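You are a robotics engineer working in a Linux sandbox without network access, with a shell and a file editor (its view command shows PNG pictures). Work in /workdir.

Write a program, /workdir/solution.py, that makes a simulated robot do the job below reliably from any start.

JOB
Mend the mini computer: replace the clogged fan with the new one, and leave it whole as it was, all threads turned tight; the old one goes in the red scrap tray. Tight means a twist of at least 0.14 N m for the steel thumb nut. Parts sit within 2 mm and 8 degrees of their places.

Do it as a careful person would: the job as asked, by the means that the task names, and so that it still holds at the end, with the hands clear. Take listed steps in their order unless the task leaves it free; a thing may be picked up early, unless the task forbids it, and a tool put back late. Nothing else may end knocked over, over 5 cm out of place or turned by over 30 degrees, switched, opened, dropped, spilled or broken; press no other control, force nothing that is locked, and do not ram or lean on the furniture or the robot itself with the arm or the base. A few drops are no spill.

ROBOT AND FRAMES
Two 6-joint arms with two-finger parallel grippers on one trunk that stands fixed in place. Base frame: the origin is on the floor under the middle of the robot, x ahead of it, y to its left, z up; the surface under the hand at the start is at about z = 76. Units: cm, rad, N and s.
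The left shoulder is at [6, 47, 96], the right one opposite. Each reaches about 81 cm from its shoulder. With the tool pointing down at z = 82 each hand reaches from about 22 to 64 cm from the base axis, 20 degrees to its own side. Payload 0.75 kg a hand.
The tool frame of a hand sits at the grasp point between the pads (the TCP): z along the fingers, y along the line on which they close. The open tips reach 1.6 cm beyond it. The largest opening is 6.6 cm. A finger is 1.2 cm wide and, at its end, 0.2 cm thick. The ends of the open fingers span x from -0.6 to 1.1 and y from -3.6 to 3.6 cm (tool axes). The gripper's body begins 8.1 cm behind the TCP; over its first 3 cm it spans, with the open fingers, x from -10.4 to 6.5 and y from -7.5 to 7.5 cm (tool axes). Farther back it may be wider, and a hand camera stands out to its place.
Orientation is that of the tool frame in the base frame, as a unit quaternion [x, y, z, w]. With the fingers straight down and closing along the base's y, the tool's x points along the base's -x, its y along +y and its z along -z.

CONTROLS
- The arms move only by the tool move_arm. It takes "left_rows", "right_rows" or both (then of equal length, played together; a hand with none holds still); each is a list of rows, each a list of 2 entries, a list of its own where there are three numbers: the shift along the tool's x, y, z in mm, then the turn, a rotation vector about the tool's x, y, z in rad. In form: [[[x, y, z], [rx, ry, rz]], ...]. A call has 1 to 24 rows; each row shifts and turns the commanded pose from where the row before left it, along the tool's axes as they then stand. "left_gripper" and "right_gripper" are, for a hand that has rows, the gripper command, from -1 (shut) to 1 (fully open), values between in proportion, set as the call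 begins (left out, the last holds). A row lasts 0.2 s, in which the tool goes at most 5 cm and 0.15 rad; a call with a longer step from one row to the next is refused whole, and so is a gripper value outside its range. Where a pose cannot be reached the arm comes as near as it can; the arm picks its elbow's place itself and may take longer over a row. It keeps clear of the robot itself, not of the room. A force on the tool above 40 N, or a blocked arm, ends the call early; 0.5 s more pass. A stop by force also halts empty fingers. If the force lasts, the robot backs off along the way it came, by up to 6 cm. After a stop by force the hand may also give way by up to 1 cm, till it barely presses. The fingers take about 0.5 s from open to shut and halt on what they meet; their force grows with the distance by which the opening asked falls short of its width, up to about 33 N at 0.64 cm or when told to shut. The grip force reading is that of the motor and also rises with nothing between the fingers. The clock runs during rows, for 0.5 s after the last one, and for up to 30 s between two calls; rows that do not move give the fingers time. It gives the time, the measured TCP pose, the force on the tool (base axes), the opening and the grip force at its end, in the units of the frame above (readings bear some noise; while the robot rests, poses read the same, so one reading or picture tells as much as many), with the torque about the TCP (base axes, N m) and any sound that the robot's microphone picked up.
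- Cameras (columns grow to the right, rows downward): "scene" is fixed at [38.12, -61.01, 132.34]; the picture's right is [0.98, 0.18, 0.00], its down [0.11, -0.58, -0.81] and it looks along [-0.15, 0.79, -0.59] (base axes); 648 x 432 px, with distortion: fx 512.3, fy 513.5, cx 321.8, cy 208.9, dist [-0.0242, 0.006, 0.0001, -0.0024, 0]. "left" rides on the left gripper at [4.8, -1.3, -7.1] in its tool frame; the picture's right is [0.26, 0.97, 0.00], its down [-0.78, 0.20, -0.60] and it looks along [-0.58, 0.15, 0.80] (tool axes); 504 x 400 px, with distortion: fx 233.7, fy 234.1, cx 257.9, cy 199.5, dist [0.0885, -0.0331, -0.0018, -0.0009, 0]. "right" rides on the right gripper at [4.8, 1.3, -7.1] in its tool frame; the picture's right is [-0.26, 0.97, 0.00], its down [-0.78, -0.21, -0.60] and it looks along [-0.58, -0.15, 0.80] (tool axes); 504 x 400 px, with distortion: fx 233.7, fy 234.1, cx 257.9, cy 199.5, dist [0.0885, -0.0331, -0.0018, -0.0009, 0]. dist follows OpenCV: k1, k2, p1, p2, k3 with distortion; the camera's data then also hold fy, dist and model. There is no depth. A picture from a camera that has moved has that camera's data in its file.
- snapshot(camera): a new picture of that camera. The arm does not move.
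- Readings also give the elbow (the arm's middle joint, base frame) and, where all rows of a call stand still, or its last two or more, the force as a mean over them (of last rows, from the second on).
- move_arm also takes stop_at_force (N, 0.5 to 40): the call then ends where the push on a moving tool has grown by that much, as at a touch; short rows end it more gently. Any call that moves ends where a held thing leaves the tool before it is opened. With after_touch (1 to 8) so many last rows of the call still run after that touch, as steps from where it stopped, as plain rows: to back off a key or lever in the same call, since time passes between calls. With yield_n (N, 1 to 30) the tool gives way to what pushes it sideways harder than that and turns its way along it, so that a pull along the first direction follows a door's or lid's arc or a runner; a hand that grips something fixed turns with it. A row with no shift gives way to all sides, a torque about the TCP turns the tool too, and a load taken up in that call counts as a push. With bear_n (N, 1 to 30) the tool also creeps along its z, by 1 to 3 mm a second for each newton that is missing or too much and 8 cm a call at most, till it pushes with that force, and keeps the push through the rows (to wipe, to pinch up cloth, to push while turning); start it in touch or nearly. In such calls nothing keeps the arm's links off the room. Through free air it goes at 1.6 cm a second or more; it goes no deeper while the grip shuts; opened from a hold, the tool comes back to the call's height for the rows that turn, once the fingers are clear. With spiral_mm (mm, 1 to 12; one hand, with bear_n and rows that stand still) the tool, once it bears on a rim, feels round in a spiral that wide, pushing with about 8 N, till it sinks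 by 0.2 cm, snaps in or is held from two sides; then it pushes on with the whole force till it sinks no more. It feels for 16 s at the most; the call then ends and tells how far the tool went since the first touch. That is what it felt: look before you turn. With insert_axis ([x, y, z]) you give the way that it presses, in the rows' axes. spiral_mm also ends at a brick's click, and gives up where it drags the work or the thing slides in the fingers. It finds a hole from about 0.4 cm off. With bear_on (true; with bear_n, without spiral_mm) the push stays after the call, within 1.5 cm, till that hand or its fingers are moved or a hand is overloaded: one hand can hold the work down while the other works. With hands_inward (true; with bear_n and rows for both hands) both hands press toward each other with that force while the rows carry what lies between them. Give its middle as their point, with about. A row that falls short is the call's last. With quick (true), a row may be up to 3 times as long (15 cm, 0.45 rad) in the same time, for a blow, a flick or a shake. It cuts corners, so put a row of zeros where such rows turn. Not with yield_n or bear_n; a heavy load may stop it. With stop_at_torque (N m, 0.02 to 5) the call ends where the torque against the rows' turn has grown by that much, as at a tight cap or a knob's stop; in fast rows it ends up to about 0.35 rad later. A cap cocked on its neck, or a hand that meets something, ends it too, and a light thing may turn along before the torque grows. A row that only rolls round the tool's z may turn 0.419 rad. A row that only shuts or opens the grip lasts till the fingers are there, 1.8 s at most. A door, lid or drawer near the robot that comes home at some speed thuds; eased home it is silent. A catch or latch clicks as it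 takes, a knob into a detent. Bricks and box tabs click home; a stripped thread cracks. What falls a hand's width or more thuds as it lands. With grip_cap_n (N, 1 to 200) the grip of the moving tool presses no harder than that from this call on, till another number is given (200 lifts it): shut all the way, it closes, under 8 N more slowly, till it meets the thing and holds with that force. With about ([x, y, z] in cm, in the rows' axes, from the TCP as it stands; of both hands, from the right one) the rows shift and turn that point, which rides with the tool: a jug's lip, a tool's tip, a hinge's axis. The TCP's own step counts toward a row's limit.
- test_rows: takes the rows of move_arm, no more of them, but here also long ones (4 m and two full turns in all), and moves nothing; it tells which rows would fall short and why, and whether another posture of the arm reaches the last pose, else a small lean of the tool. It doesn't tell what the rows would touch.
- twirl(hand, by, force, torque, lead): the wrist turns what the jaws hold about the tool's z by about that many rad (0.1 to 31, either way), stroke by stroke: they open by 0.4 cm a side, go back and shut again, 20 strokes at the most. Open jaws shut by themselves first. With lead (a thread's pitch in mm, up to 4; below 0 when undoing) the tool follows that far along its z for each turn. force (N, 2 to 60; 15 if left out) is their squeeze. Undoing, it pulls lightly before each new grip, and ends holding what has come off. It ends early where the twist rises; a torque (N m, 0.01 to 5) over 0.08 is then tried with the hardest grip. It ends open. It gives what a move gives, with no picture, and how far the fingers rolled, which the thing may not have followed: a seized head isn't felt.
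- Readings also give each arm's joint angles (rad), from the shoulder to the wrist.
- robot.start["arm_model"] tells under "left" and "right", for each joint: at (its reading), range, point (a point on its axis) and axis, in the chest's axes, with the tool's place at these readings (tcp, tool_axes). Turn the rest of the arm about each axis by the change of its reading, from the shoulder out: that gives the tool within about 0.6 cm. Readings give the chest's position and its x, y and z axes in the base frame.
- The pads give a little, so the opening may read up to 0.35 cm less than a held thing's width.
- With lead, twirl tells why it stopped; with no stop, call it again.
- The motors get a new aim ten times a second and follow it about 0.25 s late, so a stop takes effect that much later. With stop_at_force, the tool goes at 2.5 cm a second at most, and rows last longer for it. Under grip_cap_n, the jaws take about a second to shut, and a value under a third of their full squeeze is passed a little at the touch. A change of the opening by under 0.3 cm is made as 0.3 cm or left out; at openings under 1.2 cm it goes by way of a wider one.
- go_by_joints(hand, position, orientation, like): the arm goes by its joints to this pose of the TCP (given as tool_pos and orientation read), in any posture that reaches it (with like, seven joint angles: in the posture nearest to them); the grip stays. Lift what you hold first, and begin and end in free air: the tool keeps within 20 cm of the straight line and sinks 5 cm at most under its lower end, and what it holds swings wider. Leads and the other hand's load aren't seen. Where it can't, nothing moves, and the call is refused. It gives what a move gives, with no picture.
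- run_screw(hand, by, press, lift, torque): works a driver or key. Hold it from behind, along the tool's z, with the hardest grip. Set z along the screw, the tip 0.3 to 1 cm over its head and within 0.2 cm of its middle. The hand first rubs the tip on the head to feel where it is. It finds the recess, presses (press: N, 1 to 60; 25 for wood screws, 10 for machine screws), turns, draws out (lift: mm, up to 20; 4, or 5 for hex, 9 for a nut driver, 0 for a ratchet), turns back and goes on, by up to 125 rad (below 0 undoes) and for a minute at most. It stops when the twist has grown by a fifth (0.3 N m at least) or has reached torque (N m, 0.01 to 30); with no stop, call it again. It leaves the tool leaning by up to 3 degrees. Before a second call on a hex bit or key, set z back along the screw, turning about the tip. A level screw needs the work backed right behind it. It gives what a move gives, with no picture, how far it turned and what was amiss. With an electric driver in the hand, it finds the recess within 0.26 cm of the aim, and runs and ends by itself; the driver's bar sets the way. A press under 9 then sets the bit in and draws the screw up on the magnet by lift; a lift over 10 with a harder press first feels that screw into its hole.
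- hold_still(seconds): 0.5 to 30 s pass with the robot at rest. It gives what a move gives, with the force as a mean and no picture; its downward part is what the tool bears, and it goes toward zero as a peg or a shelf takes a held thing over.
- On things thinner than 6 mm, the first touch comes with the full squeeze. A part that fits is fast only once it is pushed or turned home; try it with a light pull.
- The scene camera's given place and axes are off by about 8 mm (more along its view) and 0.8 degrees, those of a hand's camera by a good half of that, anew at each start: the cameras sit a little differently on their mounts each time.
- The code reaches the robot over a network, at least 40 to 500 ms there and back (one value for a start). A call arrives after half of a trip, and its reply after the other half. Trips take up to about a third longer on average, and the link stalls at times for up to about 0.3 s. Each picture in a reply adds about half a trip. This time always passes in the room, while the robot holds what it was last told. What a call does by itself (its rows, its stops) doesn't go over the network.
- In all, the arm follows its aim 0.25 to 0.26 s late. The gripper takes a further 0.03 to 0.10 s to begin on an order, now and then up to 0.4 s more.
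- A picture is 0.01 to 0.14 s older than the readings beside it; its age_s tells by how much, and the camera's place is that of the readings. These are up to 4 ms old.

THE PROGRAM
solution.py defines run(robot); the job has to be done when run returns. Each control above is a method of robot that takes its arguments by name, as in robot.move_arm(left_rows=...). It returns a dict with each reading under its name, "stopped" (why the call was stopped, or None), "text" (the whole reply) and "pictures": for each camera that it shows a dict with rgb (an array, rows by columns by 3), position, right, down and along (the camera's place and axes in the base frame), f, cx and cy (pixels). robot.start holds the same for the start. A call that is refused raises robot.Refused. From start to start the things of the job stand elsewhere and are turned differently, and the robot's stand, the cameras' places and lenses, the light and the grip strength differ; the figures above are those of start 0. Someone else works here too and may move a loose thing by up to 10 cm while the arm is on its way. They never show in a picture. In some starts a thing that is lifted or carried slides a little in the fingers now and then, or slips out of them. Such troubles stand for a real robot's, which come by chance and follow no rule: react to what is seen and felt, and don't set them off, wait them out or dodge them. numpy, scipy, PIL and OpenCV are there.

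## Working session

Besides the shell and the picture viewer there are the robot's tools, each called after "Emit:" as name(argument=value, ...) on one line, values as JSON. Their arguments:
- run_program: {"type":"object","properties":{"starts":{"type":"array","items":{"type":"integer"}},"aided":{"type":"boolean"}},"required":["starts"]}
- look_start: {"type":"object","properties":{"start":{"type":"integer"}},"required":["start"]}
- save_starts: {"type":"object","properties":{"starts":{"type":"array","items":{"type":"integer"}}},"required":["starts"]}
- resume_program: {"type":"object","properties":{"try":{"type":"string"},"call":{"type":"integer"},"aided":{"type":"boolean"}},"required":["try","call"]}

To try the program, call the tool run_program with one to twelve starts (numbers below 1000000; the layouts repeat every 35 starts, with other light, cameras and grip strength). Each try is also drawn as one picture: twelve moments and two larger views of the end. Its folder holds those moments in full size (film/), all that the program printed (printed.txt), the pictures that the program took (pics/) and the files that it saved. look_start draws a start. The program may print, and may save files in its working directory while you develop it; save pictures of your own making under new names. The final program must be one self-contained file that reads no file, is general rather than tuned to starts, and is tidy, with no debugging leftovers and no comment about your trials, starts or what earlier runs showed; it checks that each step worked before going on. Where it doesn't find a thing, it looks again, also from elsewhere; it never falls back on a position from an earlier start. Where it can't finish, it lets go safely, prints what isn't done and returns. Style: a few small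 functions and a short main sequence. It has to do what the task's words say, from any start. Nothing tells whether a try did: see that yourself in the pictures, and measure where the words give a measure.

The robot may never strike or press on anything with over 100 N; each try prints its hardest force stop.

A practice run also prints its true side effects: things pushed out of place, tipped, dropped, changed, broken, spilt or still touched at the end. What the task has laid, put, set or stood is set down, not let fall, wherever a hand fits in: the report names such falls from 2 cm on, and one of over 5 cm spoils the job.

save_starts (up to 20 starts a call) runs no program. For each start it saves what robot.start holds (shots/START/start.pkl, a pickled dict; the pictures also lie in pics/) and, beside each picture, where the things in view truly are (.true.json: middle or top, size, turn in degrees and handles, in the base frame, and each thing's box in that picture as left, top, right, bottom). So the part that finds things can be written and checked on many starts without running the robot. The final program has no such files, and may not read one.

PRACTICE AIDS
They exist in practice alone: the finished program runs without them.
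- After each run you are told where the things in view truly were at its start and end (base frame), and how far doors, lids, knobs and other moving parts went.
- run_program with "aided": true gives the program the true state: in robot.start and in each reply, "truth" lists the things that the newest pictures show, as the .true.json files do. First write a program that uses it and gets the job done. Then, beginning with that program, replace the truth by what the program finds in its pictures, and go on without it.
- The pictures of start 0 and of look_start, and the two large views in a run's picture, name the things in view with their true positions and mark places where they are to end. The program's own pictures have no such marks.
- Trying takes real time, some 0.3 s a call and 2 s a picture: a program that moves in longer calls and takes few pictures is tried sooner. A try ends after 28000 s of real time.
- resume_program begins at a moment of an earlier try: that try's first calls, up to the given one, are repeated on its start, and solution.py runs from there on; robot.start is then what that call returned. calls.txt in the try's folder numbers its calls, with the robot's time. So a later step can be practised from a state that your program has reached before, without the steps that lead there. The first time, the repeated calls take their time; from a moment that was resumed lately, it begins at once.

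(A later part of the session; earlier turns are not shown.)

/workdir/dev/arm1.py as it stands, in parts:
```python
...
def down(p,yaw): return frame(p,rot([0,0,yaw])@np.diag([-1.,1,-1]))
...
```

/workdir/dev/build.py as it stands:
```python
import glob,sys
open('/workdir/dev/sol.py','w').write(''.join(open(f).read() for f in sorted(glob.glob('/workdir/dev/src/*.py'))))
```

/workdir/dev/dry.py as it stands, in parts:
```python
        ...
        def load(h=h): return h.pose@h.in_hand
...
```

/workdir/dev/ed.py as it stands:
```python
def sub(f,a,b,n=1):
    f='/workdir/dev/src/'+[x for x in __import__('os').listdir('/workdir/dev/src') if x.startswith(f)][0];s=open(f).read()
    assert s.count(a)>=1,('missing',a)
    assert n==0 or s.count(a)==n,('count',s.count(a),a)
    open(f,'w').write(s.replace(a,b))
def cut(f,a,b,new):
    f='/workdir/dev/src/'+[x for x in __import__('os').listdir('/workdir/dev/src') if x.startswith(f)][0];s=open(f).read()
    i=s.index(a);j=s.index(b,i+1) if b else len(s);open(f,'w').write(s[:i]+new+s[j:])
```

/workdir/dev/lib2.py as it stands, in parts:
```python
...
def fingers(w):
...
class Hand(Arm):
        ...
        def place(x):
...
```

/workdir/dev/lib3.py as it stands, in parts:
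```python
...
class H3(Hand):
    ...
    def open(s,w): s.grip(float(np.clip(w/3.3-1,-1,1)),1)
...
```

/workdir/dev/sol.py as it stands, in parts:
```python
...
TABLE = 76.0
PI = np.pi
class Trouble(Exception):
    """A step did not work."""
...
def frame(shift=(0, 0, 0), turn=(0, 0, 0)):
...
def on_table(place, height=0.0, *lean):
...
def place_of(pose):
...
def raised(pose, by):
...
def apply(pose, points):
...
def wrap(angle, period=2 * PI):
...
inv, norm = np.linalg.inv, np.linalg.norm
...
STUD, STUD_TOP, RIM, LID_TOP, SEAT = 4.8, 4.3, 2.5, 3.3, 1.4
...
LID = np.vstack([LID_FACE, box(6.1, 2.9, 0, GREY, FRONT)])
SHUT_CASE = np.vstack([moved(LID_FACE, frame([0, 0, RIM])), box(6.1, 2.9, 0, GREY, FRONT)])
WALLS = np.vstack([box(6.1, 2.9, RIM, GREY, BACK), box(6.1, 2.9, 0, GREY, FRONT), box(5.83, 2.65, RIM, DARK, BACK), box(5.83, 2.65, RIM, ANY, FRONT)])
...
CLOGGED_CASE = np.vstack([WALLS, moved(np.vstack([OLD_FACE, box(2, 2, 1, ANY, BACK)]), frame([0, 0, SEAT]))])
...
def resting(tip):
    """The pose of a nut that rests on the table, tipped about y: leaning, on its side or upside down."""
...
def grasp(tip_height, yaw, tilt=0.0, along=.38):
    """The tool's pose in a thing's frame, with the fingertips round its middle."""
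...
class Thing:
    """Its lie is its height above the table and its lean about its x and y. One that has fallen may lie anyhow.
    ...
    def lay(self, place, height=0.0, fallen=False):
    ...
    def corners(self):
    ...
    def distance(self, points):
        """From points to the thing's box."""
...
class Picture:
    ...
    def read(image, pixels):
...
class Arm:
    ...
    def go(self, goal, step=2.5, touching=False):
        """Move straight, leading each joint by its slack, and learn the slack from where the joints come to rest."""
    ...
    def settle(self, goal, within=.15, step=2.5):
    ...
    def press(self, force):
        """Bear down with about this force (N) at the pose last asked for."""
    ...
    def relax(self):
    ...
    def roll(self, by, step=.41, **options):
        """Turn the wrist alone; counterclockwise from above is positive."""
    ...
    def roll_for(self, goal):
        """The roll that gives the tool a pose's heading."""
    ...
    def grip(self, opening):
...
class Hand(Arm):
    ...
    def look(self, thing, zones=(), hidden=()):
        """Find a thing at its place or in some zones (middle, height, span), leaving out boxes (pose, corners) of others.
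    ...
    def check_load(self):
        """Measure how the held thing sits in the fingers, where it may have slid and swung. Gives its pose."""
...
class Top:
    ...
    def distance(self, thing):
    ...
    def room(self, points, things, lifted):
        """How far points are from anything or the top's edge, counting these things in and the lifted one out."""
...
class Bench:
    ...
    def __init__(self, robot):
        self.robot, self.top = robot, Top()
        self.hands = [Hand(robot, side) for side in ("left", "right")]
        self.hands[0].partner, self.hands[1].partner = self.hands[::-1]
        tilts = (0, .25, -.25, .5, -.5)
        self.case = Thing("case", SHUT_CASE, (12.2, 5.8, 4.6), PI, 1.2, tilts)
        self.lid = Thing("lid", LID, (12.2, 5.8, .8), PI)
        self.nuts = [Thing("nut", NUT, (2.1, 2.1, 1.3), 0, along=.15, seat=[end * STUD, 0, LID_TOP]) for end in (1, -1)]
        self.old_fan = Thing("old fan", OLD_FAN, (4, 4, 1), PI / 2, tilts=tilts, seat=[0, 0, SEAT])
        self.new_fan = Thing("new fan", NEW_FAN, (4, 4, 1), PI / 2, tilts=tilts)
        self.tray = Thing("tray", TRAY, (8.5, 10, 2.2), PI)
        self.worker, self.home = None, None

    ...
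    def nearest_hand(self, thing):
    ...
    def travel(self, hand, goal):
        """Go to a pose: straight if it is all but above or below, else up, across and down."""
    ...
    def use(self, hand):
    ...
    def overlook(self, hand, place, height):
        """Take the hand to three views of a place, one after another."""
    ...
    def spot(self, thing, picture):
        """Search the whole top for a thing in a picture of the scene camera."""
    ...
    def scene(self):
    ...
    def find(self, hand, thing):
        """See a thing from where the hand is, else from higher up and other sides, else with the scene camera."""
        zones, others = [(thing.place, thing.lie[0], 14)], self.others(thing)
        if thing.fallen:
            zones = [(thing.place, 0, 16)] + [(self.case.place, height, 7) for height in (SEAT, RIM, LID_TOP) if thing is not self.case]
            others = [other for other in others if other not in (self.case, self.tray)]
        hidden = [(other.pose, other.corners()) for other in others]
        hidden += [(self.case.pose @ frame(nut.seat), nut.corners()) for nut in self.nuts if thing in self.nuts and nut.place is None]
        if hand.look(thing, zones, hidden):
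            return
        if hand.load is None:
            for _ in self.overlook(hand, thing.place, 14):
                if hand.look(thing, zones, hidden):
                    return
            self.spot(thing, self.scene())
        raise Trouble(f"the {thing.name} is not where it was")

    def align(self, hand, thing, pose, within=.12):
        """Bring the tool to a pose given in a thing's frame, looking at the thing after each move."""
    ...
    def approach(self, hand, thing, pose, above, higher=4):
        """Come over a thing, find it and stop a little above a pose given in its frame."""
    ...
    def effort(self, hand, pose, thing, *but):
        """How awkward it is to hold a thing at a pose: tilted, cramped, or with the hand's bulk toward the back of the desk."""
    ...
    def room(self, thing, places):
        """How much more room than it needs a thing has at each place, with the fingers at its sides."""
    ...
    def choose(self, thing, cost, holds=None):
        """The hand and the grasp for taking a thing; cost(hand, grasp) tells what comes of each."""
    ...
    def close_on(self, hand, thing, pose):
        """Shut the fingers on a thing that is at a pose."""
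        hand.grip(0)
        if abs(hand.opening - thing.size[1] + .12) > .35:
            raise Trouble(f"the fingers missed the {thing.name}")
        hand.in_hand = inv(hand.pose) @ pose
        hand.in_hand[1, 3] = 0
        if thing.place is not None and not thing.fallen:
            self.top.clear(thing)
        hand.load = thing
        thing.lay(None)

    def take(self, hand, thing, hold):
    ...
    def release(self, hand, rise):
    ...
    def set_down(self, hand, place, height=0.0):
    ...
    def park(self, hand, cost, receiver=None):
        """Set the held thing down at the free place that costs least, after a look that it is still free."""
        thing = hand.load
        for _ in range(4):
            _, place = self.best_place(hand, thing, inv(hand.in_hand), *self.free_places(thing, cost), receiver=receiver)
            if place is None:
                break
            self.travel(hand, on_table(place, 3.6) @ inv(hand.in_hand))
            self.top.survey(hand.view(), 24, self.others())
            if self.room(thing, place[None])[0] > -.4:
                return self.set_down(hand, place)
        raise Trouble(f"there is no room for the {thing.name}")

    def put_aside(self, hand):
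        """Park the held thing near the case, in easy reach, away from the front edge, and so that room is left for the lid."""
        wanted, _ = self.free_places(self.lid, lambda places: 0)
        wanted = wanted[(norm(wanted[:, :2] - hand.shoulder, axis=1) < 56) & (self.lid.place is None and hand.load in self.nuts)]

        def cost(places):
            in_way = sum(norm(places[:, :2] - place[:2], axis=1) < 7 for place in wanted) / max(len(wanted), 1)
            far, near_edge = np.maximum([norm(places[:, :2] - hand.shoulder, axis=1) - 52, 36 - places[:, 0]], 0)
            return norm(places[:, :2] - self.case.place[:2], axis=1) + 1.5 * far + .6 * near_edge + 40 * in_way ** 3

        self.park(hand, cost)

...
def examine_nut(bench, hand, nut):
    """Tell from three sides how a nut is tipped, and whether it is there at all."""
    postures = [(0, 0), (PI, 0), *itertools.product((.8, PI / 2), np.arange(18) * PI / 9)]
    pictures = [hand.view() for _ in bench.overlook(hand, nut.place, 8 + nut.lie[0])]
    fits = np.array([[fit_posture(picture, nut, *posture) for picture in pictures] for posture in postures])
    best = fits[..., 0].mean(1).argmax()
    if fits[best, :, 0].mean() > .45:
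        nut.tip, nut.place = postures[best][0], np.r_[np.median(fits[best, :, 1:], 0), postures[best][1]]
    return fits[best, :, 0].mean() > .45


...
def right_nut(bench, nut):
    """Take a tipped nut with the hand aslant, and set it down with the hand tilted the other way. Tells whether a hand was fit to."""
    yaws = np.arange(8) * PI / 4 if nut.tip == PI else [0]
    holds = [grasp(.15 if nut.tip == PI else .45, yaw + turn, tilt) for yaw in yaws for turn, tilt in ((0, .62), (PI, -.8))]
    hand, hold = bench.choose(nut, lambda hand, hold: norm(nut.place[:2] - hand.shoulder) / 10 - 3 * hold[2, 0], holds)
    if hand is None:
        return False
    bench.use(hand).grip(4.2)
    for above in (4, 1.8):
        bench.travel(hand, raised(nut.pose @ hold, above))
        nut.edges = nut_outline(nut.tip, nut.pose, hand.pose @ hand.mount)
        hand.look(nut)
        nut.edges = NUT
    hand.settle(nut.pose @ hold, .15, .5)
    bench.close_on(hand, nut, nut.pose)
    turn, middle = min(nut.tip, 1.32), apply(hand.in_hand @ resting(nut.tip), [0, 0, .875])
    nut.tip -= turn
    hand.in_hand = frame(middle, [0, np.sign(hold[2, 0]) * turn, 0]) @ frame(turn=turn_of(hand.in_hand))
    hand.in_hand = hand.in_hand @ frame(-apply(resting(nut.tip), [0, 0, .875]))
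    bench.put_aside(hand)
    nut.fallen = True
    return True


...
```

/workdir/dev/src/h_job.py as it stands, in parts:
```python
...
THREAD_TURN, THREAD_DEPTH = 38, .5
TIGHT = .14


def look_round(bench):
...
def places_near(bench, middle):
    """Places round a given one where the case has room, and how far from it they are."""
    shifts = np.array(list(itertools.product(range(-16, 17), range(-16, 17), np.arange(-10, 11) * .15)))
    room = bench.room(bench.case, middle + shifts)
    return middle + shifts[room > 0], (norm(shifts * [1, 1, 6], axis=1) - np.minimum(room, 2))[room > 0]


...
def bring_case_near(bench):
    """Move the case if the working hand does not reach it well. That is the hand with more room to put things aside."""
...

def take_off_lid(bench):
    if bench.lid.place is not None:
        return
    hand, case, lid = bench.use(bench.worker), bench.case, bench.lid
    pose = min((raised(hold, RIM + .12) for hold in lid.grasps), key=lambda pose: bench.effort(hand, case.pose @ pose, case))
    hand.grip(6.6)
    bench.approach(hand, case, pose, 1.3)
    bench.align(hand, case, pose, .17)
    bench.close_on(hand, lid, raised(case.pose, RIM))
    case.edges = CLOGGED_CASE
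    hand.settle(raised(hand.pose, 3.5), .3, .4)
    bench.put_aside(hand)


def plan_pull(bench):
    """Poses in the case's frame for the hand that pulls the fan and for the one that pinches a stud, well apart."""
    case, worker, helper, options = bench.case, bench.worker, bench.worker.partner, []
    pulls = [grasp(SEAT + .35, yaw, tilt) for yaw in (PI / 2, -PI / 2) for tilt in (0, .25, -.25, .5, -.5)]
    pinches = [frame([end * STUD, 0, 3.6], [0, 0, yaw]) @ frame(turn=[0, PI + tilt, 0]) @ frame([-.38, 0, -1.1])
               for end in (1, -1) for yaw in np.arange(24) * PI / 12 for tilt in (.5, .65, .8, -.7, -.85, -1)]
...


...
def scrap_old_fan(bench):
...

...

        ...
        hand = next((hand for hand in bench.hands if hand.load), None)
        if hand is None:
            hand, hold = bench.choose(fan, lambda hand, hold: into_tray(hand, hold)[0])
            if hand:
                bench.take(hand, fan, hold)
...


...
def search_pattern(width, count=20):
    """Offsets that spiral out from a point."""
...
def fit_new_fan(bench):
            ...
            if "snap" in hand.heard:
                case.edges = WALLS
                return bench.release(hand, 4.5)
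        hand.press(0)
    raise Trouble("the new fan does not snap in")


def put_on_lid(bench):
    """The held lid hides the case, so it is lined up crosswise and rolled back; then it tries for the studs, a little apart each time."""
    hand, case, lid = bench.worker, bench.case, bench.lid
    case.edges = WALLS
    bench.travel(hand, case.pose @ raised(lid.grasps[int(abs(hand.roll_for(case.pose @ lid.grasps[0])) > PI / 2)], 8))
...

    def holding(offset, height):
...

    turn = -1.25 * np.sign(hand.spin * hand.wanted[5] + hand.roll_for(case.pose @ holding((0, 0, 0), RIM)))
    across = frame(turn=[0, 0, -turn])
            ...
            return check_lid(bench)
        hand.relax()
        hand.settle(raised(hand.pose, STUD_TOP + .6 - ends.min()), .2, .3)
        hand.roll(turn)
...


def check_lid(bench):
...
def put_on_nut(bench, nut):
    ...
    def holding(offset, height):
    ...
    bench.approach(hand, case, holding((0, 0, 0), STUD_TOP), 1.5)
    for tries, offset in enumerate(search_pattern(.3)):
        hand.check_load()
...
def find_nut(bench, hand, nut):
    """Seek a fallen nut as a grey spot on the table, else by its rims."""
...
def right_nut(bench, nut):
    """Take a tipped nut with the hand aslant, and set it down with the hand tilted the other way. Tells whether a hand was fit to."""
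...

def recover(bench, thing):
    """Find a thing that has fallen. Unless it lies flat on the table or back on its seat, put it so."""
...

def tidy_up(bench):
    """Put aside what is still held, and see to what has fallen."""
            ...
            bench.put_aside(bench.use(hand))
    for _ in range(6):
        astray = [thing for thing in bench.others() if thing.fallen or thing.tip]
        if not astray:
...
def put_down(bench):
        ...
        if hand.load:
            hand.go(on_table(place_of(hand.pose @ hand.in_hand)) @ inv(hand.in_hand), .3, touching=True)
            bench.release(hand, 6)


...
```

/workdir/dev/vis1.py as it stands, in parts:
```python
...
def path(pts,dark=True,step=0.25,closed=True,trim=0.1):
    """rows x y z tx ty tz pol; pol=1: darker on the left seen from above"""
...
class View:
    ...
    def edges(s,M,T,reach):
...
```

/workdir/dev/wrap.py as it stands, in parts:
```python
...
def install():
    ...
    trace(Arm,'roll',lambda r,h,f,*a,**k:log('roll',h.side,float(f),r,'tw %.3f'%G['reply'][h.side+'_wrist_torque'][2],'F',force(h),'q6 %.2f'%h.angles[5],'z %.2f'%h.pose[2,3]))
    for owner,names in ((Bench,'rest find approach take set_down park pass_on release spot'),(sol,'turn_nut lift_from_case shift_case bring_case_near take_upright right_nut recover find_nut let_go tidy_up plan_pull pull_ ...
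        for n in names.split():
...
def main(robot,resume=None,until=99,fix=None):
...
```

View /workdir/dev/o.png

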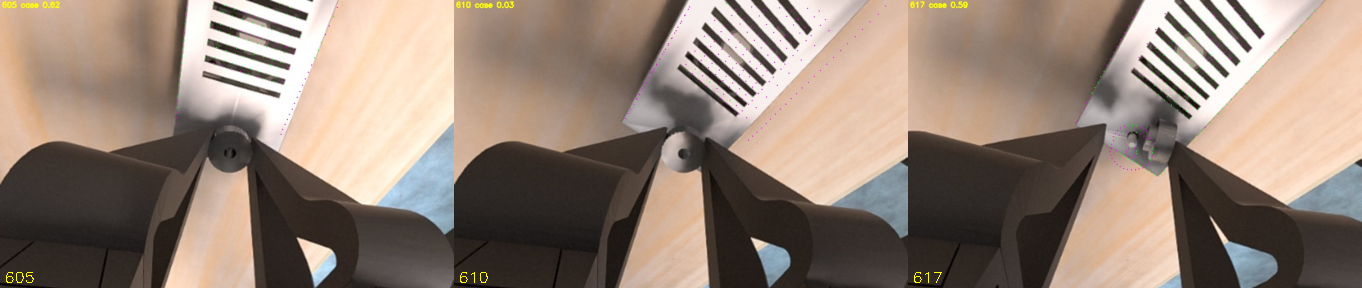

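```bash
cd /workdir; awk '$1>=578 && $1<=597' runs/048_start4/log.txt | grep -v "roll \|grip "| cut -c1-150; echo; cat > dev/t18.py <<'EOF'
import glob,re,sys
for r in sorted(sum([glob.glob('/workdir/runs/%s_start*'%k) for k in sys.argv[1:]],[])):
    L=open(r+'/log.txt').read().split('\n');out=[]
    for i,l in enumerate(L):
        if 'put_on_nut' in l: out.append('|')
        if 'roll' in l and ' -0.25 ' in l and 'load' in L[i+2]:
            m=re.search(r'at \[ *\S+ +\S+ +([\d.]+) *\] tilt (\S+) err \[ *\S+ +\S+ +([-\d.]+)',L[i+2])
            if m: z=float(m[1])-76;out.append('%.2f(%.1f)%s%s'%(z,z-float(m[3]),'' if 'True' in L[i+1] else 'x','*' if 'turn_nut' in L[i+3]+L[i+4] else ''))
    print(r.split('_')[-1],' '.join(out))
EOF
python dev/t18.py 039 048
```

```text
 578  925.9     find  left case
 579  925.9       look left case True s 0.92 n 212 [39.55 13.29 -1.64]  err [ 0.15 -0.51  0.  ] -1.2 tilt 0 tool [-5.19  0.12 11.82]
 581  929.7     look left case True s 0.83 n 168 [39.55 13.24 -1.64]  err [ 0.15 -0.56  0.  ] -1.2 tilt 0 tool [-5.05 -0.19  7.49]
 582  929.7   load left nut s 0.71 n 33 [ 0.26 -0.    1.94] at [39.8  18.06 81.55] tilt 0.3 err [ 0.3  -0.54  0.15] -0.0 tilt 1
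 584  931.9   look left case True s 0.76 n 185 [39.57 13.31 -1.64]  err [ 0.17 -0.49  0.  ] -1.0 tilt 0 tool [-5.06 -0.1   6.58]
 586  935.2   press left 6 F 5.7 z 81.99
 589  937.2   look left case True s 0.77 n 149 [40.2  13.23 -1.5 ]  err [ 0.1  -0.47  0.  ] -1.2 tilt 0 tool [-5.04 -0.02  5.93]
 590  937.2   load left nut s 0.85 n 34 [ 0.22 -0.    2.03] at [39.91 18.04 79.9 ] tilt 1.4 err [ 0.31 -0.46  0.1 ] -0.0 tilt 0
 591  938.9   press left 0 F -3.6 z 81.93
 593  940.5   load left nut s 0.85 n 34 [ 0.2  -0.    2.06] at [39.71 18.14 80.05] tilt 0.5 err [ 0.21 -0.46  0.05] 0.0 tilt 1
 597  945.4   look left case True s 0.61 n 135 [40.06 13.72 -1.56]  err [ 0.06 -0.38  0.1 ] -1.4 tilt 5 tool [-4.87 -0.01  6.41]

start1 | 3.82(3.8)* | 3.80(3.8)*
start12 | 3.80(3.8)* | 3.87(3.9)*
start14 | 3.77(3.8)* | 3.87(3.8)*
start21 | 3.79(3.8)* | 3.95(3.9) 4.21(4.2) 3.90(3.9)*
start22 | 3.81(3.8)* | 3.79(3.8)*
start23 | 3.87(3.8)* | 3.97(3.9) 3.81(3.8)*
start25 | 4.06(4.0) 3.84(3.8)* | 3.68(4.2)*
start28 
start29 
start6 | 3.88(3.8)* | 3.79(3.8)*
start7 | 3.78(3.8)* | 3.95(4.0) 4.11(4.1) 4.09(4.1) 3.80(3.8)*
start8 | 3.89(3.8)* | 3.93(3.9) 3.73(3.8)*
start0 
start10 | 3.81(3.8)* | 3.93(3.8) 3.94(3.7) 3.92(3.7) 3.89(3.7)*
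start15 
start16 
start19 | 3.82(3.8)* | 3.78(3.8)*
start2 | 3.88(3.8)* | 3.81(3.8)*
start20 | 3.89(3.8)* | 3.81(3.8)*
start24 | 3.82(3.8)* | 3.97(3.9) 4.13(4.1) 3.87(3.8)*
start26 | 3.89(3.8)* | 3.80(3.8)*
start4 | 3.81(3.8)* | 3.90(3.8) 3.71(4.4)x* | 3.83(3.8)*
start5 | 3.96(3.9) 3.89(3.8)* | 3.84(3.8)*
start9 | 4.08(4.1) 3.73(3.8)* | 3.79(3.8)*
```

```bash
cd /workdir/dev; cat > e2.py <<'EOF'
from ed import *
# A
cut('h','def take_off_lid','def plan_pull','''def over_lid(bench, height):
    """The handier of the tool's two poses, in the case's frame, round a lid at this height."""
    return min((raised(hold, height) for hold in bench.lid.grasps), key=lambda pose: bench.effort(bench.worker, bench.case.pose @ pose, bench.case))


def take_off_lid(bench):
    """The held lid hides the case, so it is rolled crosswise to show that the case has stayed down."""
    if bench.lid.place is not None:
        return
    hand, case, lid = bench.use(bring_case_near(bench)), bench.case, bench.lid
    pose, case.edges = over_lid(bench, RIM + .15), SHUT_CASE
    hand.grip(6.6)
    bench.approach(hand, case, pose, 1.3)
    bench.align(hand, case, pose, .1)
    bench.close_on(hand, lid, raised(case.pose, RIM))
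    low, turn, case.edges = hand.pose, -CROSSWISE * np.sign(hand.spin * hand.angles[5]), CLOGGED_CASE
    hand.settle(raised(low, 3.3), .3, .4)
    hand.roll(turn)
    if not hand.look(case):
        hand.roll(-turn)
        hand.go(raised(low, .3), .3, touching=True)
        bench.release(hand, 4)
        lid.lay(case.place, RIM, fallen=True)
        raise Trouble("the case came up with the lid")
    bench.put_aside(hand)


''')
sub('h','TIGHT = .14\n','TIGHT = .14\nCROSSWISE = 1.25\n')
sub('h','turn = -1.25 * np.sign','turn = -CROSSWISE * np.sign')
sub('g','''Thing("lid", LID, (12.2, 5.8, .8), PI)''','''Thing("lid", LID, (12.2, 5.8, .8), PI, seat=[0, 0, RIM])''')
# B
sub('h','''    case.edges = WALLS
    bench.travel(hand, case.pose @ raised(lid.grasps[int(abs(hand.roll_for(case.pose @ lid.grasps[0])) > PI / 2)], 8))
    bench.find(hand, case)
''','''    bench.travel(hand, case.pose @ raised(over_lid(bench, RIM), 5))
    if lid.place is None:
        return check_lid(bench)
    case.edges = WALLS
    bench.find(hand, case)
''')
sub('h','''"""The held lid hides the case, so it is lined up crosswise and rolled back; then it tries for the studs, a little apart each time."""
    hand, case, lid = bench.worker, bench.case, bench.lid
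''','''"""The lid is lined up crosswise and rolled back; then it tries for the studs, a little apart each time."""
    hand, case, lid = bench.use(bring_case_near(bench)), bench.case, bench.lid
''')
# C
cut('h','    for tries, offset in enumerate(search_pattern(.3)):','        hand.relax()\n        hand.go(raised(hand.pose, .5), .3)','''    for offset in search_pattern(.3):
        hand.check_load()
        bench.align(hand, case, holding(offset, STUD_TOP + .35), .08)
        hand.go(case.pose @ holding(offset, STUD_TOP - .55), .25, touching=True)
        for force, depth in ((6, .4), (9, .27)):
            hand.press(force)
            hand.roll(.25)
            hand.roll(-.25)
            bench.find(hand, case)
            if hand.check_load()[2, 3] < TABLE + STUD_TOP - depth:
                hand.load = None
                return hand.relax()
''')
# D
cut('h','def recover','def tidy_up','''def drag_free(bench, thing):
    """Slide a thing into the open, with the fingertips on its top."""
    hand, others = bench.use(bench.nearest_hand(thing)), bench.others(thing)

    def merit(way):
        gaps = [min(other.distance(apply(frame(share * way) @ thing.pose, thing.edges[:, :3])).min() for other in others)
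                for share in np.arange(1, 6) / 5]
        return (np.minimum(gaps, 2).sum() + 5 * min(bench.room(thing, (thing.place + way)[None])[0], 1)
                - max(norm((thing.place + way)[:2] - hand.shoulder) - 54, 0))

    way = max((5 * np.array([np.cos(angle), np.sin(angle), 0]) for angle in np.arange(16) * PI / 8), key=merit)
    top = frame(apply(thing.pose, [0, 0, thing.size[2]]))
    poses = [top @ grasp(-.5 * abs(np.sin(tilt)), yaw, tilt) for yaw in np.arange(8) * PI / 4 for tilt in (0, .3, .6)]
    pose = min(poses, key=lambda pose: sum(bench.effort(hand, frame(share * way) @ pose, thing, *others) for share in (0, 1)))
    hand.grip(3)
    bench.approach(hand, thing, inv(thing.pose) @ pose, 2.5)
    pose[:3, 3] += apply(thing.pose, [0, 0, thing.size[2]]) - top[:3, 3]
    hand.grip(0)
    for goal in (pose, frame(way) @ pose):
        hand.go(raised(goal, -.7), .3, touching=True)
    hand.settle(raised(hand.pose, 4), .5, 1)
    thing.lay(thing.place + way, fallen=True)


def lift_free(bench, thing):
    """Take a thing that lies askew by any grasp, level it and put it aside. Tells whether a hand was fit to."""
    hand, hold = bench.choose(thing, lambda hand, hold: .5 * abs(hold[0, 3]), thing.spare_grasps)
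    if hand:
        top = apply(thing.pose, thing.corners()[::2])[:, 2].max() - TABLE
        bench.take(hand, thing, hold)
        hand.go(on_table(place_of(hand.pose @ hand.in_hand), top) @ inv(hand.in_hand), .3, touching=True)
        bench.put_aside(hand)
    return hand is not None


def recover(bench, thing):
    """Find a thing that has fallen. Unless it is back on its seat, see that it lies flat on the table, with room for the fingers."""
    hand = bench.use(bench.nearest_hand(thing))
    hand.grip(6.6)
    thing.fallen = True
    if thing in bench.nuts:
        find_nut(bench, hand, thing)
    else:
        next(bench.overlook(hand, thing.place, 9))
        bench.find(hand, thing)
        for nut in bench.others(thing):
            nut.fallen |= nut in bench.nuts and thing.distance(nut.pose[:3, 3]) < 3
    flat = norm(thing.lie[1:]) < .12 and not thing.tip
    if flat and thing.seat and norm((apply(inv(bench.case.pose), thing.pose[:3, 3]) - thing.seat) * [1, 1, .4]) < .4:
        thing.lay(None)
    elif flat and thing.lie[0] < .8:
        thing.lay(thing.place, .4 * (bench.tray.distance(raised(thing.pose, .5)[:3, 3]) == 0))
        if thing not in (bench.case, bench.tray) and bench.choose(thing, lambda hand, hold: 0)[0] is None:
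            drag_free(bench, thing)
    elif not (thing.tip and right_nut(bench, thing) or lift_free(bench, thing)):
        drag_free(bench, thing)


''')
sub('h','''    for _ in range(6):
        astray''','''    for _ in range(10):
        astray''')
sub('g','''            self.spot(thing, self.scene())
        raise Trouble''','''            self.spot(thing, self.scene())
        thing.fallen = True
        raise Trouble''')
sub('g','''            raise Trouble(f"the fingers missed the {thing.name}")''','''            thing.lay(place_of(pose), pose[2, 3] - TABLE, fallen=True)
            raise Trouble(f"the fingers missed the {thing.name}")''')
sub('g','''            if hand is None:
                raise Trouble(f"the {thing.name} is out of reach")''','''            if hand is None:
                thing.fallen = True
                raise Trouble(f"the {thing.name} lies where no hand gets at it")''')
# E
sub('g','''        """Park the held thing near the case, in easy reach, away from the front edge, and so that room is left for the lid."""
''','''        """Park the held thing near the case: in easy reach, away from the front edge, not beyond other things, and leaving room for the lid."""
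''')
sub('g','''            return norm(places[:, :2] - self.case.place[:2], axis=1) + 1.5 * far + .6 * near_edge + 40 * in_way ** 3
''','''            ways = np.linspace(self.case.place[:2], places[:, :2], 6)
            over = sum(np.maximum(hand.load.size[0] / 2 + 1 - norm(ways - other.place[:2], axis=2).min(0), 0) for other in self.others(self.case))
            return norm(ways[-1] - ways[0], axis=1) + 1.5 * far + .6 * near_edge + over + 40 * in_way ** 3
''')
# F
sub('h','''            hand.go(on_table(place_of(hand.pose @ hand.in_hand)) @ inv(hand.in_hand), .3, touching=True)
            bench.release(hand, 6)
''','''            goal = hand.pose
            while hand.pose[2, 3] < goal[2, 3] + .7:
                goal = raised(goal, -.5)
                hand.go(goal, .3, touching=True)
            bench.release(hand, 6)
''')
sub('g','''                return self.set_down(hand, place)
''','''                self.top.bare &= norm(self.top.cells[..., :2] - place[:2], axis=2) > .5
                return self.set_down(hand, place)
''')
# G
sub('h','shifts * [1, 1, 6]','shifts * [1, 1, 9]')
EOF
python e2.py; python build.py; sed -i "s/right_nut recover/right_nut drag_free lift_free check_lid recover/" wrap.py; grep -n "def put_on_lid" -A22 src/h_job.py; grep -n "put_aside" src/*.py
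```

```text
306:def put_on_lid(bench):
307-    """The lid is lined up crosswise and rolled back; then it tries for the studs, a little apart each time."""
308-    hand, case, lid = bench.use(bring_case_near(bench)), bench.case, bench.lid
309-    bench.travel(hand, case.pose @ raised(over_lid(bench, RIM), 5))
310-    if lid.place is None:
311-        return check_lid(bench)
312-    case.edges = WALLS
313-    bench.find(hand, case)
314-    take_upright(bench, lid, lambda hold: hand.solve(case.pose @ raised(hold, RIM), roll=2.9) is not None)
315-
316-    def holding(offset, height):
317-        return raised(frame(offset), height) @ inv(hand.in_hand)
318-
319-    turn = -CROSSWISE * np.sign(hand.spin * hand.wanted[5] + hand.roll_for(case.pose @ holding((0, 0, 0), RIM)))
320-    across = frame(turn=[0, 0, -turn])
321-    case.edges = CASE_ENDS
322-    bench.align(hand, case, holding((0, 0, 0), STUD_TOP + 1.2) @ across, .3)
323-    for offset in search_pattern(.26):
324-        hand.check_load()
325-        bench.align(hand, case, holding(offset, STUD_TOP + .6) @ across, .08)
326-        hand.roll(hand.roll_for(case.pose @ holding(offset, STUD_TOP + .6)))
327-        for depth in (-.1, .4, .9):
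328-            hand.go(case.pose @ holding(offset, STUD_TOP - depth), .25, touching=True)
src/g_bench.py:214:    def put_aside(self, hand):
src/h_job.py:142:                return bench.put_aside(bench.worker)
src/h_job.py:187:    bench.put_aside(hand)
src/h_job.py:470:    bench.put_aside(hand)
src/h_job.py:506:        bench.put_aside(hand)
src/h_job.py:538:            bench.put_aside(bench.use(hand))
```

```bash
cd /workdir/dev; cat > e2.py <<'EOF'
from ed import *
sub('g','''            ways = np.linspace(self.case.place[:2], places[:, :2], 6)
''','''            ways = np.linspace((self.home if hand.load is self.case else self.case.place)[:2], places[:, :2], 6)
''')
EOF
python e2.py; python build.py
cat > res.sh <<'EOF'
# res.sh RUN STEP [UNTIL]
cat > /workdir/solution.py <<EOT
import sys
sys.path.insert(0,'/workdir/dev')
import wrap
def run(robot):
    wrap.main(robot,resume=('$1',$2),until=${3:-99},fix=wrap.renew)
EOT
tail -1 /workdir/runs/$1/printed.txt
EOF
sh res.sh 048_start15 6
```

```text
calls 449 t 787.3 cpu 73 0:0 1:51 2:161 3:263 4:281 5:362 6:412 7:445 8:448
```

Emit:
resume_program(try="048_start15", call=412, aided=true)

```text
start 15: the program ran to its end; ended at 1758 s after 399 calls; force stops 0; side effects: none; picture: runs/049_start15/film.png
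truly, at the start (base frame, cm): mini computer case middle [35.2, 5.2, 78.1], turned -151.0 degrees; vented lid middle [35.2, 5.2, 78.9], turned -151.0 degrees; new fan middle [48.5, -1.9, 76.5], turned -12.0 degrees; steel thumb nut middle [39.4, 7.5, 80.0], turned -151.0 degrees; steel thumb nut middle [31.0, 2.9, 80.0], turned -151.0 degrees; clogged fan middle [35.2, 5.2, 77.9], turned -151.0 degrees; red scrap tray top [36.0, -14.5, 76.4], turned 91.0 degrees; red scrap tray middle [36.0, -14.5, 77.1], turned 91.0 degrees; empty white reel middle [48.5, -14.5, 77.2], turned -70.0 degrees; kitchen scale tare button middle [57.4, -7.5, 77.9], slid to -0.0 (shut 0.0, open 0.2); mug middle [58.0, -22.0, 80.7], turned -120.0 degrees
truly, at the end (base frame, cm): mini computer case middle [35.1, 5.5, 78.1], turned -143.0 degrees; vented lid middle [37.8, 16.6, 76.4], turned -141.0 degrees; new fan middle [35.1, 5.5, 77.9], turned -53.0 degrees; steel thumb nut middle [32.0, 16.9, 77.0], turned 39.0 degrees; steel thumb nut middle [45.1, 13.0, 76.6], turned -172.0 degrees; clogged fan middle [36.0, -14.3, 76.9], turned -90.0 degrees; red scrap tray top [36.0, -14.5, 76.4], turned 90.0 degrees; red scrap tray middle [36.0, -14.5, 77.1], turned 90.0 degrees; empty white reel middle [48.5, -14.5, 77.2], turned -70.0 degrees; green practice board middle [54.5, 41.5, 77.4], turned -90.0 degrees; steel board holder middle [54.5, 41.5, 76.7], turned -90.0 degrees; mug middle [58.0, -22.0, 80.7], turned -120.0 degrees; soldering iron middle [61.1, 29.5, 79.9], turned -90.0 degrees; soldering iron rest middle [61.0, 31.0, 78.3], turned -90.0 degrees; kitchen scale tare button middle [57.4, -7.5, 77.9], slid to -0.0 (shut 0.0, open 0.2)
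truly, parts that move: kitchen scale tare button slides from 0 (shut) to 2 (open) mm: -0 at the start, -0 to -0 on the way, -0 at the end; top desk drawer slides from 0 (shut) to 360 (open) mm: 0 at the start, 0 to 0 on the way, 0 at the end; middle desk drawer slides from 0 (shut) to 360 (open) mm: 0 at the start, 0 to 0 on the way, 0 at the end; soldering switch slides from 0 (shut) to 12 (open) mm: 0 at the start, 0 to 0 on the way, 0 at the end
415 put on lid: the lid lies where no hand gets at it
475 put on lid: the nut is not where it was
503 put on lid: the nut is not where it was
531 put on lid: the nut is not where it was
559 put on lid: the nut is not where it was
587 put on lid: the nut is not where it was
615 put on lid: the nut is not where it was
615 Not done: put on lid, screw on nut, screw on nut, put case back
643 tidy up: the nut is not where it was
671 tidy up: the nut is not where it was
699 tidy up: the nut is not where it was
727 tidy up: the nut is not where it was
755 tidy up: the nut is not where it was
783 tidy up: the nut is not where it was
811 tidy up: the nut is not where it was
calls 811 t 1757.9 cpu 106 6:412 7:615 8:811 9:811
```

```bash
cd /workdir; awk '$1<=475' runs/049_start15/log.txt | grep -v "grip \|press \|let_go\|rest " | cut -c1-160; ls runs/049_start15/pics | sed -n '1,24p' | tr '\n' ' '
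```

```text
 412    0.0 === STEP 6 put_on_lid
 412    0.0 bring_case_near 
 414  730.1 find  left case
 415  730.1   look left case True s 0.72 n 176 [35.36  5.18  0.67]  err [ 0.26 -0.32  0.  ] 1.6 tilt 0 tool [-0.37  0.08  9.34]
 415  730.1 take_upright  lid 
 415  730.1   pass_on  lid left
 415  730.1 PRINT put on lid: the lid lies where no hand gets at it
 415  730.1 tidy_up 
 418  736.0   recover  lid
 420  740.8     find  left lid
 421  740.8       look left lid True s 0.87 n 262 [35.74 13.38  0.72] [-0.03 -0.   -0.  ] err [ 0.34 -0.12 -0.03] 2.3 tilt 0 tool [ 0.22  2.33 11.03]
 421  740.8     drag_free  lid
 422  745.4       approach  left lid [-0.29  0.25  2.4 ] 2.5
 423  750.3         find  left lid
 424  750.3           look left lid True s 0.93 n 202 [35.81 13.25  0.71]  err [ 0.41 -0.25 -0.  ] 1.8 tilt 0 tool [-0.2   0.4   8.76]
 426  754.1         look left lid True s 0.90 n 203 [35.8  13.3   0.71]  err [ 0.4 -0.2 -0. ] 1.8 tilt 0 tool [-0.28  0.23  4.94]
 430  766.2   recover  lid
 433  774.0     find  left lid
 434  774.0       look left lid True s 0.79 n 243 [37.06 14.73  0.71] [ 0.03  0.03 -0.01] err [ 0.56 -0.27  0.03] 1.8 tilt 0 tool [ 2.36  4.78 10.56]
 434  774.0     drag_free  lid
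 435  778.2       approach  left lid [-0.29  0.25  2.4 ] 2.5
 436  783.3         find  left lid
 437  783.3           look left lid True s 0.91 n 196 [36.89 14.76  0.71]  err [ 0.39 -0.24 -0.  ] 1.6 tilt 0 tool [-0.08  0.24  8.76]
 439  787.1         look left lid True s 0.91 n 205 [36.88 14.78  0.71]  err [ 0.38 -0.22  0.  ] 1.5 tilt 0 tool [-0.33  0.28  4.89]
 443  799.1   recover  lid
 446  807.0     find  left lid
 447  807.0       look left lid True s 0.88 n 277 [38.38 16.54  0.71] [ 0.08 -0.02 -0.  ] err [ 0.58 -0.06  0.08] 1.7 tilt 0 tool [ 1.88  4.3  10.72]
 447  807.0   recover  nut
 448  810.4     find_nut  left nut
 462  845.7       examine True tip 1.57 [32.25 16.73  2.44] [0. 0. 0.] err [ 0.25 -0.17  0.4 ] -0.0 tilt 90 [0.3  0.34 0.56 0.36]
 462  845.7     right_nut  nut
 462  845.7     lift_free  nut
 462  845.7       take  left nut [-0.15  0.    1.76]
 463  848.5         approach  left nut [-0.15  0.    1.76] 1.74
 464  853.4           find  left nut
 465  853.4             look left nut False s 0.25 n 56 [32.25 16.73  2.44] [0. 0. 0.] err [ 0.25 -0.17  0.4 ] -0.0 tilt 90 tool [-0.23  0.06  7.62]
 467  856.9             look left nut False s 0.19 n 57 [32.25 16.73  2.44] [0. 0. 0.] err [ 0.25 -0.17  0.4 ] -0.0 tilt 90 tool [ 2.58 -0.54 15.75]
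 469  863.0             look left nut False s 0.36 n 57 [32.25 16.73  2.44] [0. 0. 0.] err [ 0.25 -0.17  0.4 ] -0.0 tilt 90 tool [-0.93  2.42 15.64]
 472  873.0             look left nut False s 0.21 n 56 [32.25 16.73  2.44] [0. 0. 0.] err [ 0.25 -0.17  0.4 ] -0.0 tilt 90 tool [-1.67 -2.16 15.68]
 475  881.0             spot  nut 
 475  881.0 PRINT put on lid: the nut is not where it was
 475  881.0 tidy_up 
 475  881.0   recover  nut
466_left.json 466_left.png 472_left.json 472_left.png 475_left.json 475_left.png 477_left.json 477_left.png 486_left.json 486_left.png 489_left.json 489_left.png 491_left.json 491_left.png 500_left.json 500_left.png 503_left.json 503_left.png 505_left.json 505_left.png 508_left.json 508_left.png 510_left.json 510_left.png 
```

```bash
cd /workdir/dev; cat > e2.py <<'EOF'
from ed import *
sub('h','postures = [(0, 0), (PI, 0),','postures = [(0, 0), (PI, PI),')
cut('h','    yaws = np.arange(8) * PI / 4 if nut.tip == PI','    if hand is None:','''    holds = [grasp(.15 if nut.tip == PI else .45, yaw + turn, share * tilt) for yaw in np.arange(-2, 3) * .6 * (nut.tip == PI)
             for turn, tilt in ((0, .62), (PI, -.8)) for share in (1, .5, 0)]
    hand, hold = bench.choose(nut, lambda hand, hold: norm(nut.place[:2] - hand.shoulder) / 10 - 15 * abs(hold[2, 0]) - 3 * hold[2, 0], holds)
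''')
sub('h','''    turn, middle = min(nut.tip, 1.32), apply(hand.in_hand @ resting(nut.tip), [0, 0, .875])
''','''    way, middle = np.sign(hold[1, 1]), apply(hand.in_hand @ resting(nut.tip), [0, 0, .875])
    turn = min(nut.tip, way * np.arcsin(hold[2, 0]) + .61 + .09 * way)
''')
sub('h','np.sign(hold[2, 0]) * turn','way * turn')
sub('h','''    hand.grip(3)
    bench.approach(hand, thing, inv(thing.pose) @ pose, 2.5)
    pose[:3, 3] += apply(thing.pose, [0, 0, thing.size[2]]) - top[:3, 3]
    hand.grip(0)
    for goal in (pose, frame(way) @ pose):
        hand.go(raised(goal, -.7), .3, touching=True)
''','''    hand.grip(0)
    bench.travel(hand, raised(pose, 2))
    for goal in (pose, frame(way) @ pose):
        hand.go(raised(goal, -1.2), .3, touching=True)
''')
sub('h','elif not (thing.tip and right_nut(bench, thing) or lift_free(bench, thing)):','elif not (right_nut if thing.tip else lift_free)(bench, thing):')
EOF
python e2.py; python build.py
```

```text
(no output)
```

Emit:
resume_program(try="048_start15", call=412, aided=true)

```text
start 15: the program ran to its end; ended at 1683 s after 356 calls; force stops 0; side effects: none; picture: runs/050_start15/film.png
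truly, at the start (base frame, cm): mini computer case middle [35.2, 5.2, 78.1], turned -151.0 degrees; vented lid middle [35.2, 5.2, 78.9], turned -151.0 degrees; new fan middle [48.5, -1.9, 76.5], turned -12.0 degrees; steel thumb nut middle [39.4, 7.5, 80.0], turned -151.0 degrees; steel thumb nut middle [31.0, 2.9, 80.0], turned -151.0 degrees; clogged fan middle [35.2, 5.2, 77.9], turned -151.0 degrees; red scrap tray top [36.0, -14.5, 76.4], turned 91.0 degrees; red scrap tray middle [36.0, -14.5, 77.1], turned 91.0 degrees; empty white reel middle [48.5, -14.5, 77.2], turned -70.0 degrees; kitchen scale tare button middle [57.4, -7.5, 77.9], slid to -0.0 (shut 0.0, open 0.2); mug middle [58.0, -22.0, 80.7], turned -120.0 degrees
truly, at the end (base frame, cm): mini computer case middle [35.1, 5.4, 78.1], turned -143.0 degrees; vented lid middle [38.3, 16.6, 76.4], turned -142.0 degrees; new fan middle [35.1, 5.4, 77.9], turned -53.0 degrees; steel thumb nut middle [32.3, 16.5, 77.0], turned 14.0 degrees; steel thumb nut middle [45.1, 13.0, 76.6], turned -172.0 degrees; clogged fan middle [36.1, -14.2, 78.4], turned -143.0 degrees; red scrap tray top [34.2, -13.4, 76.4], turned 89.0 degrees; red scrap tray middle [34.2, -13.4, 77.1], turned 89.0 degrees; empty white reel middle [48.5, -14.5, 77.2], turned -70.0 degrees; green practice board middle [54.5, 41.5, 77.4], turned -90.0 degrees; steel board holder middle [54.5, 41.5, 76.7], turned -90.0 degrees; mug middle [58.0, -22.0, 80.7], turned -120.0 degrees; soldering iron middle [61.1, 29.5, 79.9], turned -90.0 degrees; soldering iron rest middle [61.0, 31.0, 78.3], turned -90.0 degrees; kitchen scale tare button middle [57.4, -7.5, 77.9], slid to -0.0 (shut 0.0, open 0.2)
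truly, parts that move: kitchen scale tare button slides from 0 (shut) to 2 (open) mm: -0 at the start, -0 to -0 on the way, -0 at the end; top desk drawer slides from 0 (shut) to 360 (open) mm: 0 at the start, 0 to 0 on the way, 0 at the end
415 put on lid: the lid lies where no hand gets at it
464 put on lid: a nut is not to be found
483 put on lid: the nut is not where it was
509 put on lid: the nut is not where it was
535 put on lid: the nut is not where it was
561 put on lid: the nut is not where it was
587 put on lid: the nut is not where it was
587 Not done: put on lid, screw on nut, screw on nut, put case back
613 tidy up: the nut is not where it was
640 tidy up: a nut is not to be found
672 tidy up: the fingers missed the nut
695 tidy up: a nut is not to be found
716 tidy up: the nut is not where it was
742 tidy up: the nut is not where it was
768 tidy up: the nut is not where it was
calls 768 t 1682.5 cpu 80 6:412 7:587 8:768 9:768
```

```bash
cd /workdir; awk '/STEP 7/{exit} 1' runs/050_start15/log.txt | grep -v "grip \|press \|let_go\|rest \|roll \|find \|approach\|look left case\|load" | cut -c1-140
```

```text
 412    0.0 === STEP 6 put_on_lid
 412    0.0 bring_case_near 
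 415  729.9 take_upright  lid 
 415  729.9   pass_on  lid left
 415  729.9 PRINT put on lid: the lid lies where no hand gets at it
 415  729.9 tidy_up 
 418  735.5   recover  lid
 421  740.2       look left lid True s 0.86 n 263 [35.76 13.4   0.73] [-0.02 -0.   -0.  ] err [ 0.36 -0.1  -0.02] 2.6 tilt 0 tool [ 0.17  2.
 421  740.2     drag_free  lid
 427  762.1   recover  lid
 431  770.1       look left lid True s 0.80 n 246 [37.2  14.75  0.7 ] [-0.03  0.03 -0.  ] err [ 0.6  -0.15 -0.03] 2.2 tilt 0 tool [ 2.06  5.
 431  770.1     drag_free  lid
 437  792.0   recover  lid
 441  800.3       look left lid True s 0.87 n 280 [38.78 16.51  0.7 ] [ 0.01 -0.02  0.  ] err [ 0.48 -0.09  0.01] 2.2 tilt 0 tool [ 1.58  4.
 441  800.3   recover  nut
 442  803.1     find_nut  left nut
 450  819.1         look left nut False s 0.19 n 12 [35.   14.73  2.62] [-0.  0.  0.] err [ 2.7  -1.77  0.6 ] 0.0 tilt 64 tool [-2.05 -1.81 
 452  825.3         look left nut False s 0.07 n 12 [35.   14.73  2.62] [-0.  0.  0.] err [ 2.7  -1.77  0.6 ] 0.0 tilt 64 tool [ 2.45 -0.72 
 454  831.4         look left nut False s 0.12 n 13 [35.   14.73  2.62] [-0.  0.  0.] err [ 2.7  -1.77  0.6 ] 0.0 tilt 64 tool [-0.57  2.64 
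 457  841.5         look left nut True s 0.52 n 32 [31.47  4.24  2.62] [ 3.29 -0.01  0.  ] err [ -0.83 -12.26   3.89] 0.0 tilt 64 tool [  0.
 464  861.6       examine False tip 0.00 [31.47  4.24  2.62] [ 3.29 -0.01  0.  ] err [ -0.83 -12.26   3.89] 0.0 tilt 64 [0.27 0.32 0.42 0.32
 464  861.6 PRINT put on lid: a nut is not to be found
 464  861.6 tidy_up 
 464  861.6   recover  nut
 465  863.7     find_nut  left nut
 473  882.7         look left nut False s 0.24 n 57 [31.47  4.24  2.62] [3.29 0.   0.  ] err [ -0.83 -12.26   3.89] -0.0 tilt 64 tool [-2.31
 475  888.9         look left nut False s 0.14 n 56 [31.47  4.24  2.62] [3.29 0.   0.  ] err [ -0.83 -12.26   3.89] -0.0 tilt 64 tool [ 2.27
 477  894.9         look left nut False s 0.19 n 57 [31.47  4.24  2.62] [3.29 0.   0.  ] err [ -0.83 -12.26   3.89] -0.0 tilt 64 tool [ 0.01
 480  904.8         look left nut False s 0.18 n 57 [31.47  4.24  2.62] [3.29 0.   0.  ] err [ -0.83 -12.26   3.89] -0.0 tilt 64 tool [-2.27
 483  916.9         spot  nut 
 483  916.9 PRINT put on lid: the nut is not where it was
 483  916.9 tidy_up 
 483  916.9   recover  nut
 484  918.3     find_nut  left nut
 498  954.7       examine False tip 0.00 [36.   -1.75  0.  ] [0. 0. 0.] err [ -9.1  -14.75   0.  ] 0.0 tilt 0 [0.17 0.2  0.27 0.22]
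 499  954.7         look left nut False s 0.29 n 57 [28.96  4.13  2.62] [0. 0. 0.] err [ -3.34 -12.37   0.6 ] -0.0 tilt 64 tool [-5.91 -2.75
 501  962.1         look left nut False s 0.23 n 57 [28.96  4.13  2.62] [0. 0. 0.] err [ -3.34 -12.37   0.6 ] -0.0 tilt 64 tool [ 2.36 -1.31
 503  968.1         look left nut False s 0.13 n 57 [28.96  4.13  2.62] [0. 0. 0.] err [ -3.34 -12.37   0.6 ] -0.0 tilt 64 tool [-0.08  2.56
 506  978.1         look left nut False s 0.16 n 56 [28.96  4.13  2.62] [0. 0. 0.] err [ -3.34 -12.37   0.6 ] -0.0 tilt 64 tool [-2.38 -1.2 
 509  990.1         spot  nut 
 509  990.1 PRINT put on lid: the nut is not where it was
 509  990.1 tidy_up 
 509  990.1   recover  nut
 510  991.5     find_nut  left nut
 524 1027.8       examine False tip 0.00 [36.   -1.75  0.  ] [0. 0. 0.] err [ -9.1  -14.75   0.  ] 0.0 tilt 0 [0.19 0.19 0.27 0.24]
 525 1027.8         look left nut False s 0.29 n 57 [28.96  4.13  2.62] [0. 0. 0.] err [ -3.34 -12.37   0.6 ] -0.0 tilt 64 tool [-6.06 -2.65
 527 1034.9         look left nut False s 0.18 n 57 [28.96  4.13  2.62] [0. 0. 0.] err [ -3.34 -12.37   0.6 ] -0.0 tilt 64 tool [ 2.32 -1.39
 529 1040.9         look left nut False s 0.16 n 57 [28.96  4.13  2.62] [0. 0. 0.] err [ -3.34 -12.37   0.6 ] -0.0 tilt 64 tool [ 0.2   2.72
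 532 1050.9         look left nut False s 0.16 n 56 [28.96  4.13  2.62] [0. 0. 0.] err [ -3.34 -12.37   0.6 ] -0.0 tilt 64 tool [-2.38 -1.24
 535 1063.1         spot  nut 
 535 1063.1 PRINT put on lid: the nut is not where it was
 535 1063.1 tidy_up 
 535 1063.1   recover  nut
 536 1064.4     find_nut  left nut
 550 1100.9       examine False tip 0.00 [36.   -1.75  0.  ] [0. 0. 0.] err [ -9.1  -14.75   0.  ] 0.0 tilt 0 [0.19 0.2  0.26 0.26]
 551 1100.9         look left nut False s 0.29 n 57 [28.96  4.13  2.62] [0. 0. 0.] err [ -3.34 -12.37   0.6 ] -0.0 tilt 64 tool [-5.76 -2.8 
 553 1108.4         look left nut False s 0.23 n 57 [28.96  4.13  2.62] [0. 0. 0.] err [ -3.34 -12.37   0.6 ] -0.0 tilt 64 tool [ 2.35 -1.27
 555 1114.4         look left nut False s 0.19 n 57 [28.96  4.13  2.62] [0. 0. 0.] err [ -3.34 -12.37   0.6 ] -0.0 tilt 64 tool [ 0.04  2.57
 558 1124.1         look left nut False s 0.20 n 56 [28.96  4.13  2.62] [0. 0. 0.] err [ -3.34 -12.37   0.6 ] -0.0 tilt 64 tool [-2.38 -1.2 
 561 1136.3         spot  nut 
 561 1136.3 PRINT put on lid: the nut is not where it was
 561 1136.3 tidy_up 
 561 1136.3   recover  nut
 562 1137.7     find_nut  left nut
 576 1174.0       examine False tip 0.00 [36.25 -1.75  0.  ] [0. 0. 0.] err [ -8.85 -14.75   0.  ] 0.0 tilt 0 [0.17 0.19 0.26 0.24]
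 577 1174.0         look left nut False s 0.29 n 57 [28.96  4.13  2.62] [0. 0. 0.] err [ -3.34 -12.37   0.6 ] -0.0 tilt 64 tool [-5.78 -2.91
 579 1181.3         look left nut False s 0.24 n 57 [28.96  4.13  2.62] [0. 0. 0.] err [ -3.34 -12.37   0.6 ] -0.0 tilt 64 tool [ 2.3  -1.21
 581 1187.3         look left nut False s 0.20 n 57 [28.96  4.13  2.62] [0. 0. 0.] err [ -3.34 -12.37   0.6 ] -0.0 tilt 64 tool [ 0.09  2.56
 584 1197.3         look left nut False s 0.15 n 56 [28.96  4.13  2.62] [0. 0. 0.] err [ -3.34 -12.37   0.6 ] -0.0 tilt 64 tool [-2.39 -1.16
 587 1209.4         spot  nut 
 587 1209.4 PRINT put on lid: the nut is not where it was
 587 1209.4 PRINT Not done: put on lid, screw on nut, screw on nut, put case back
```

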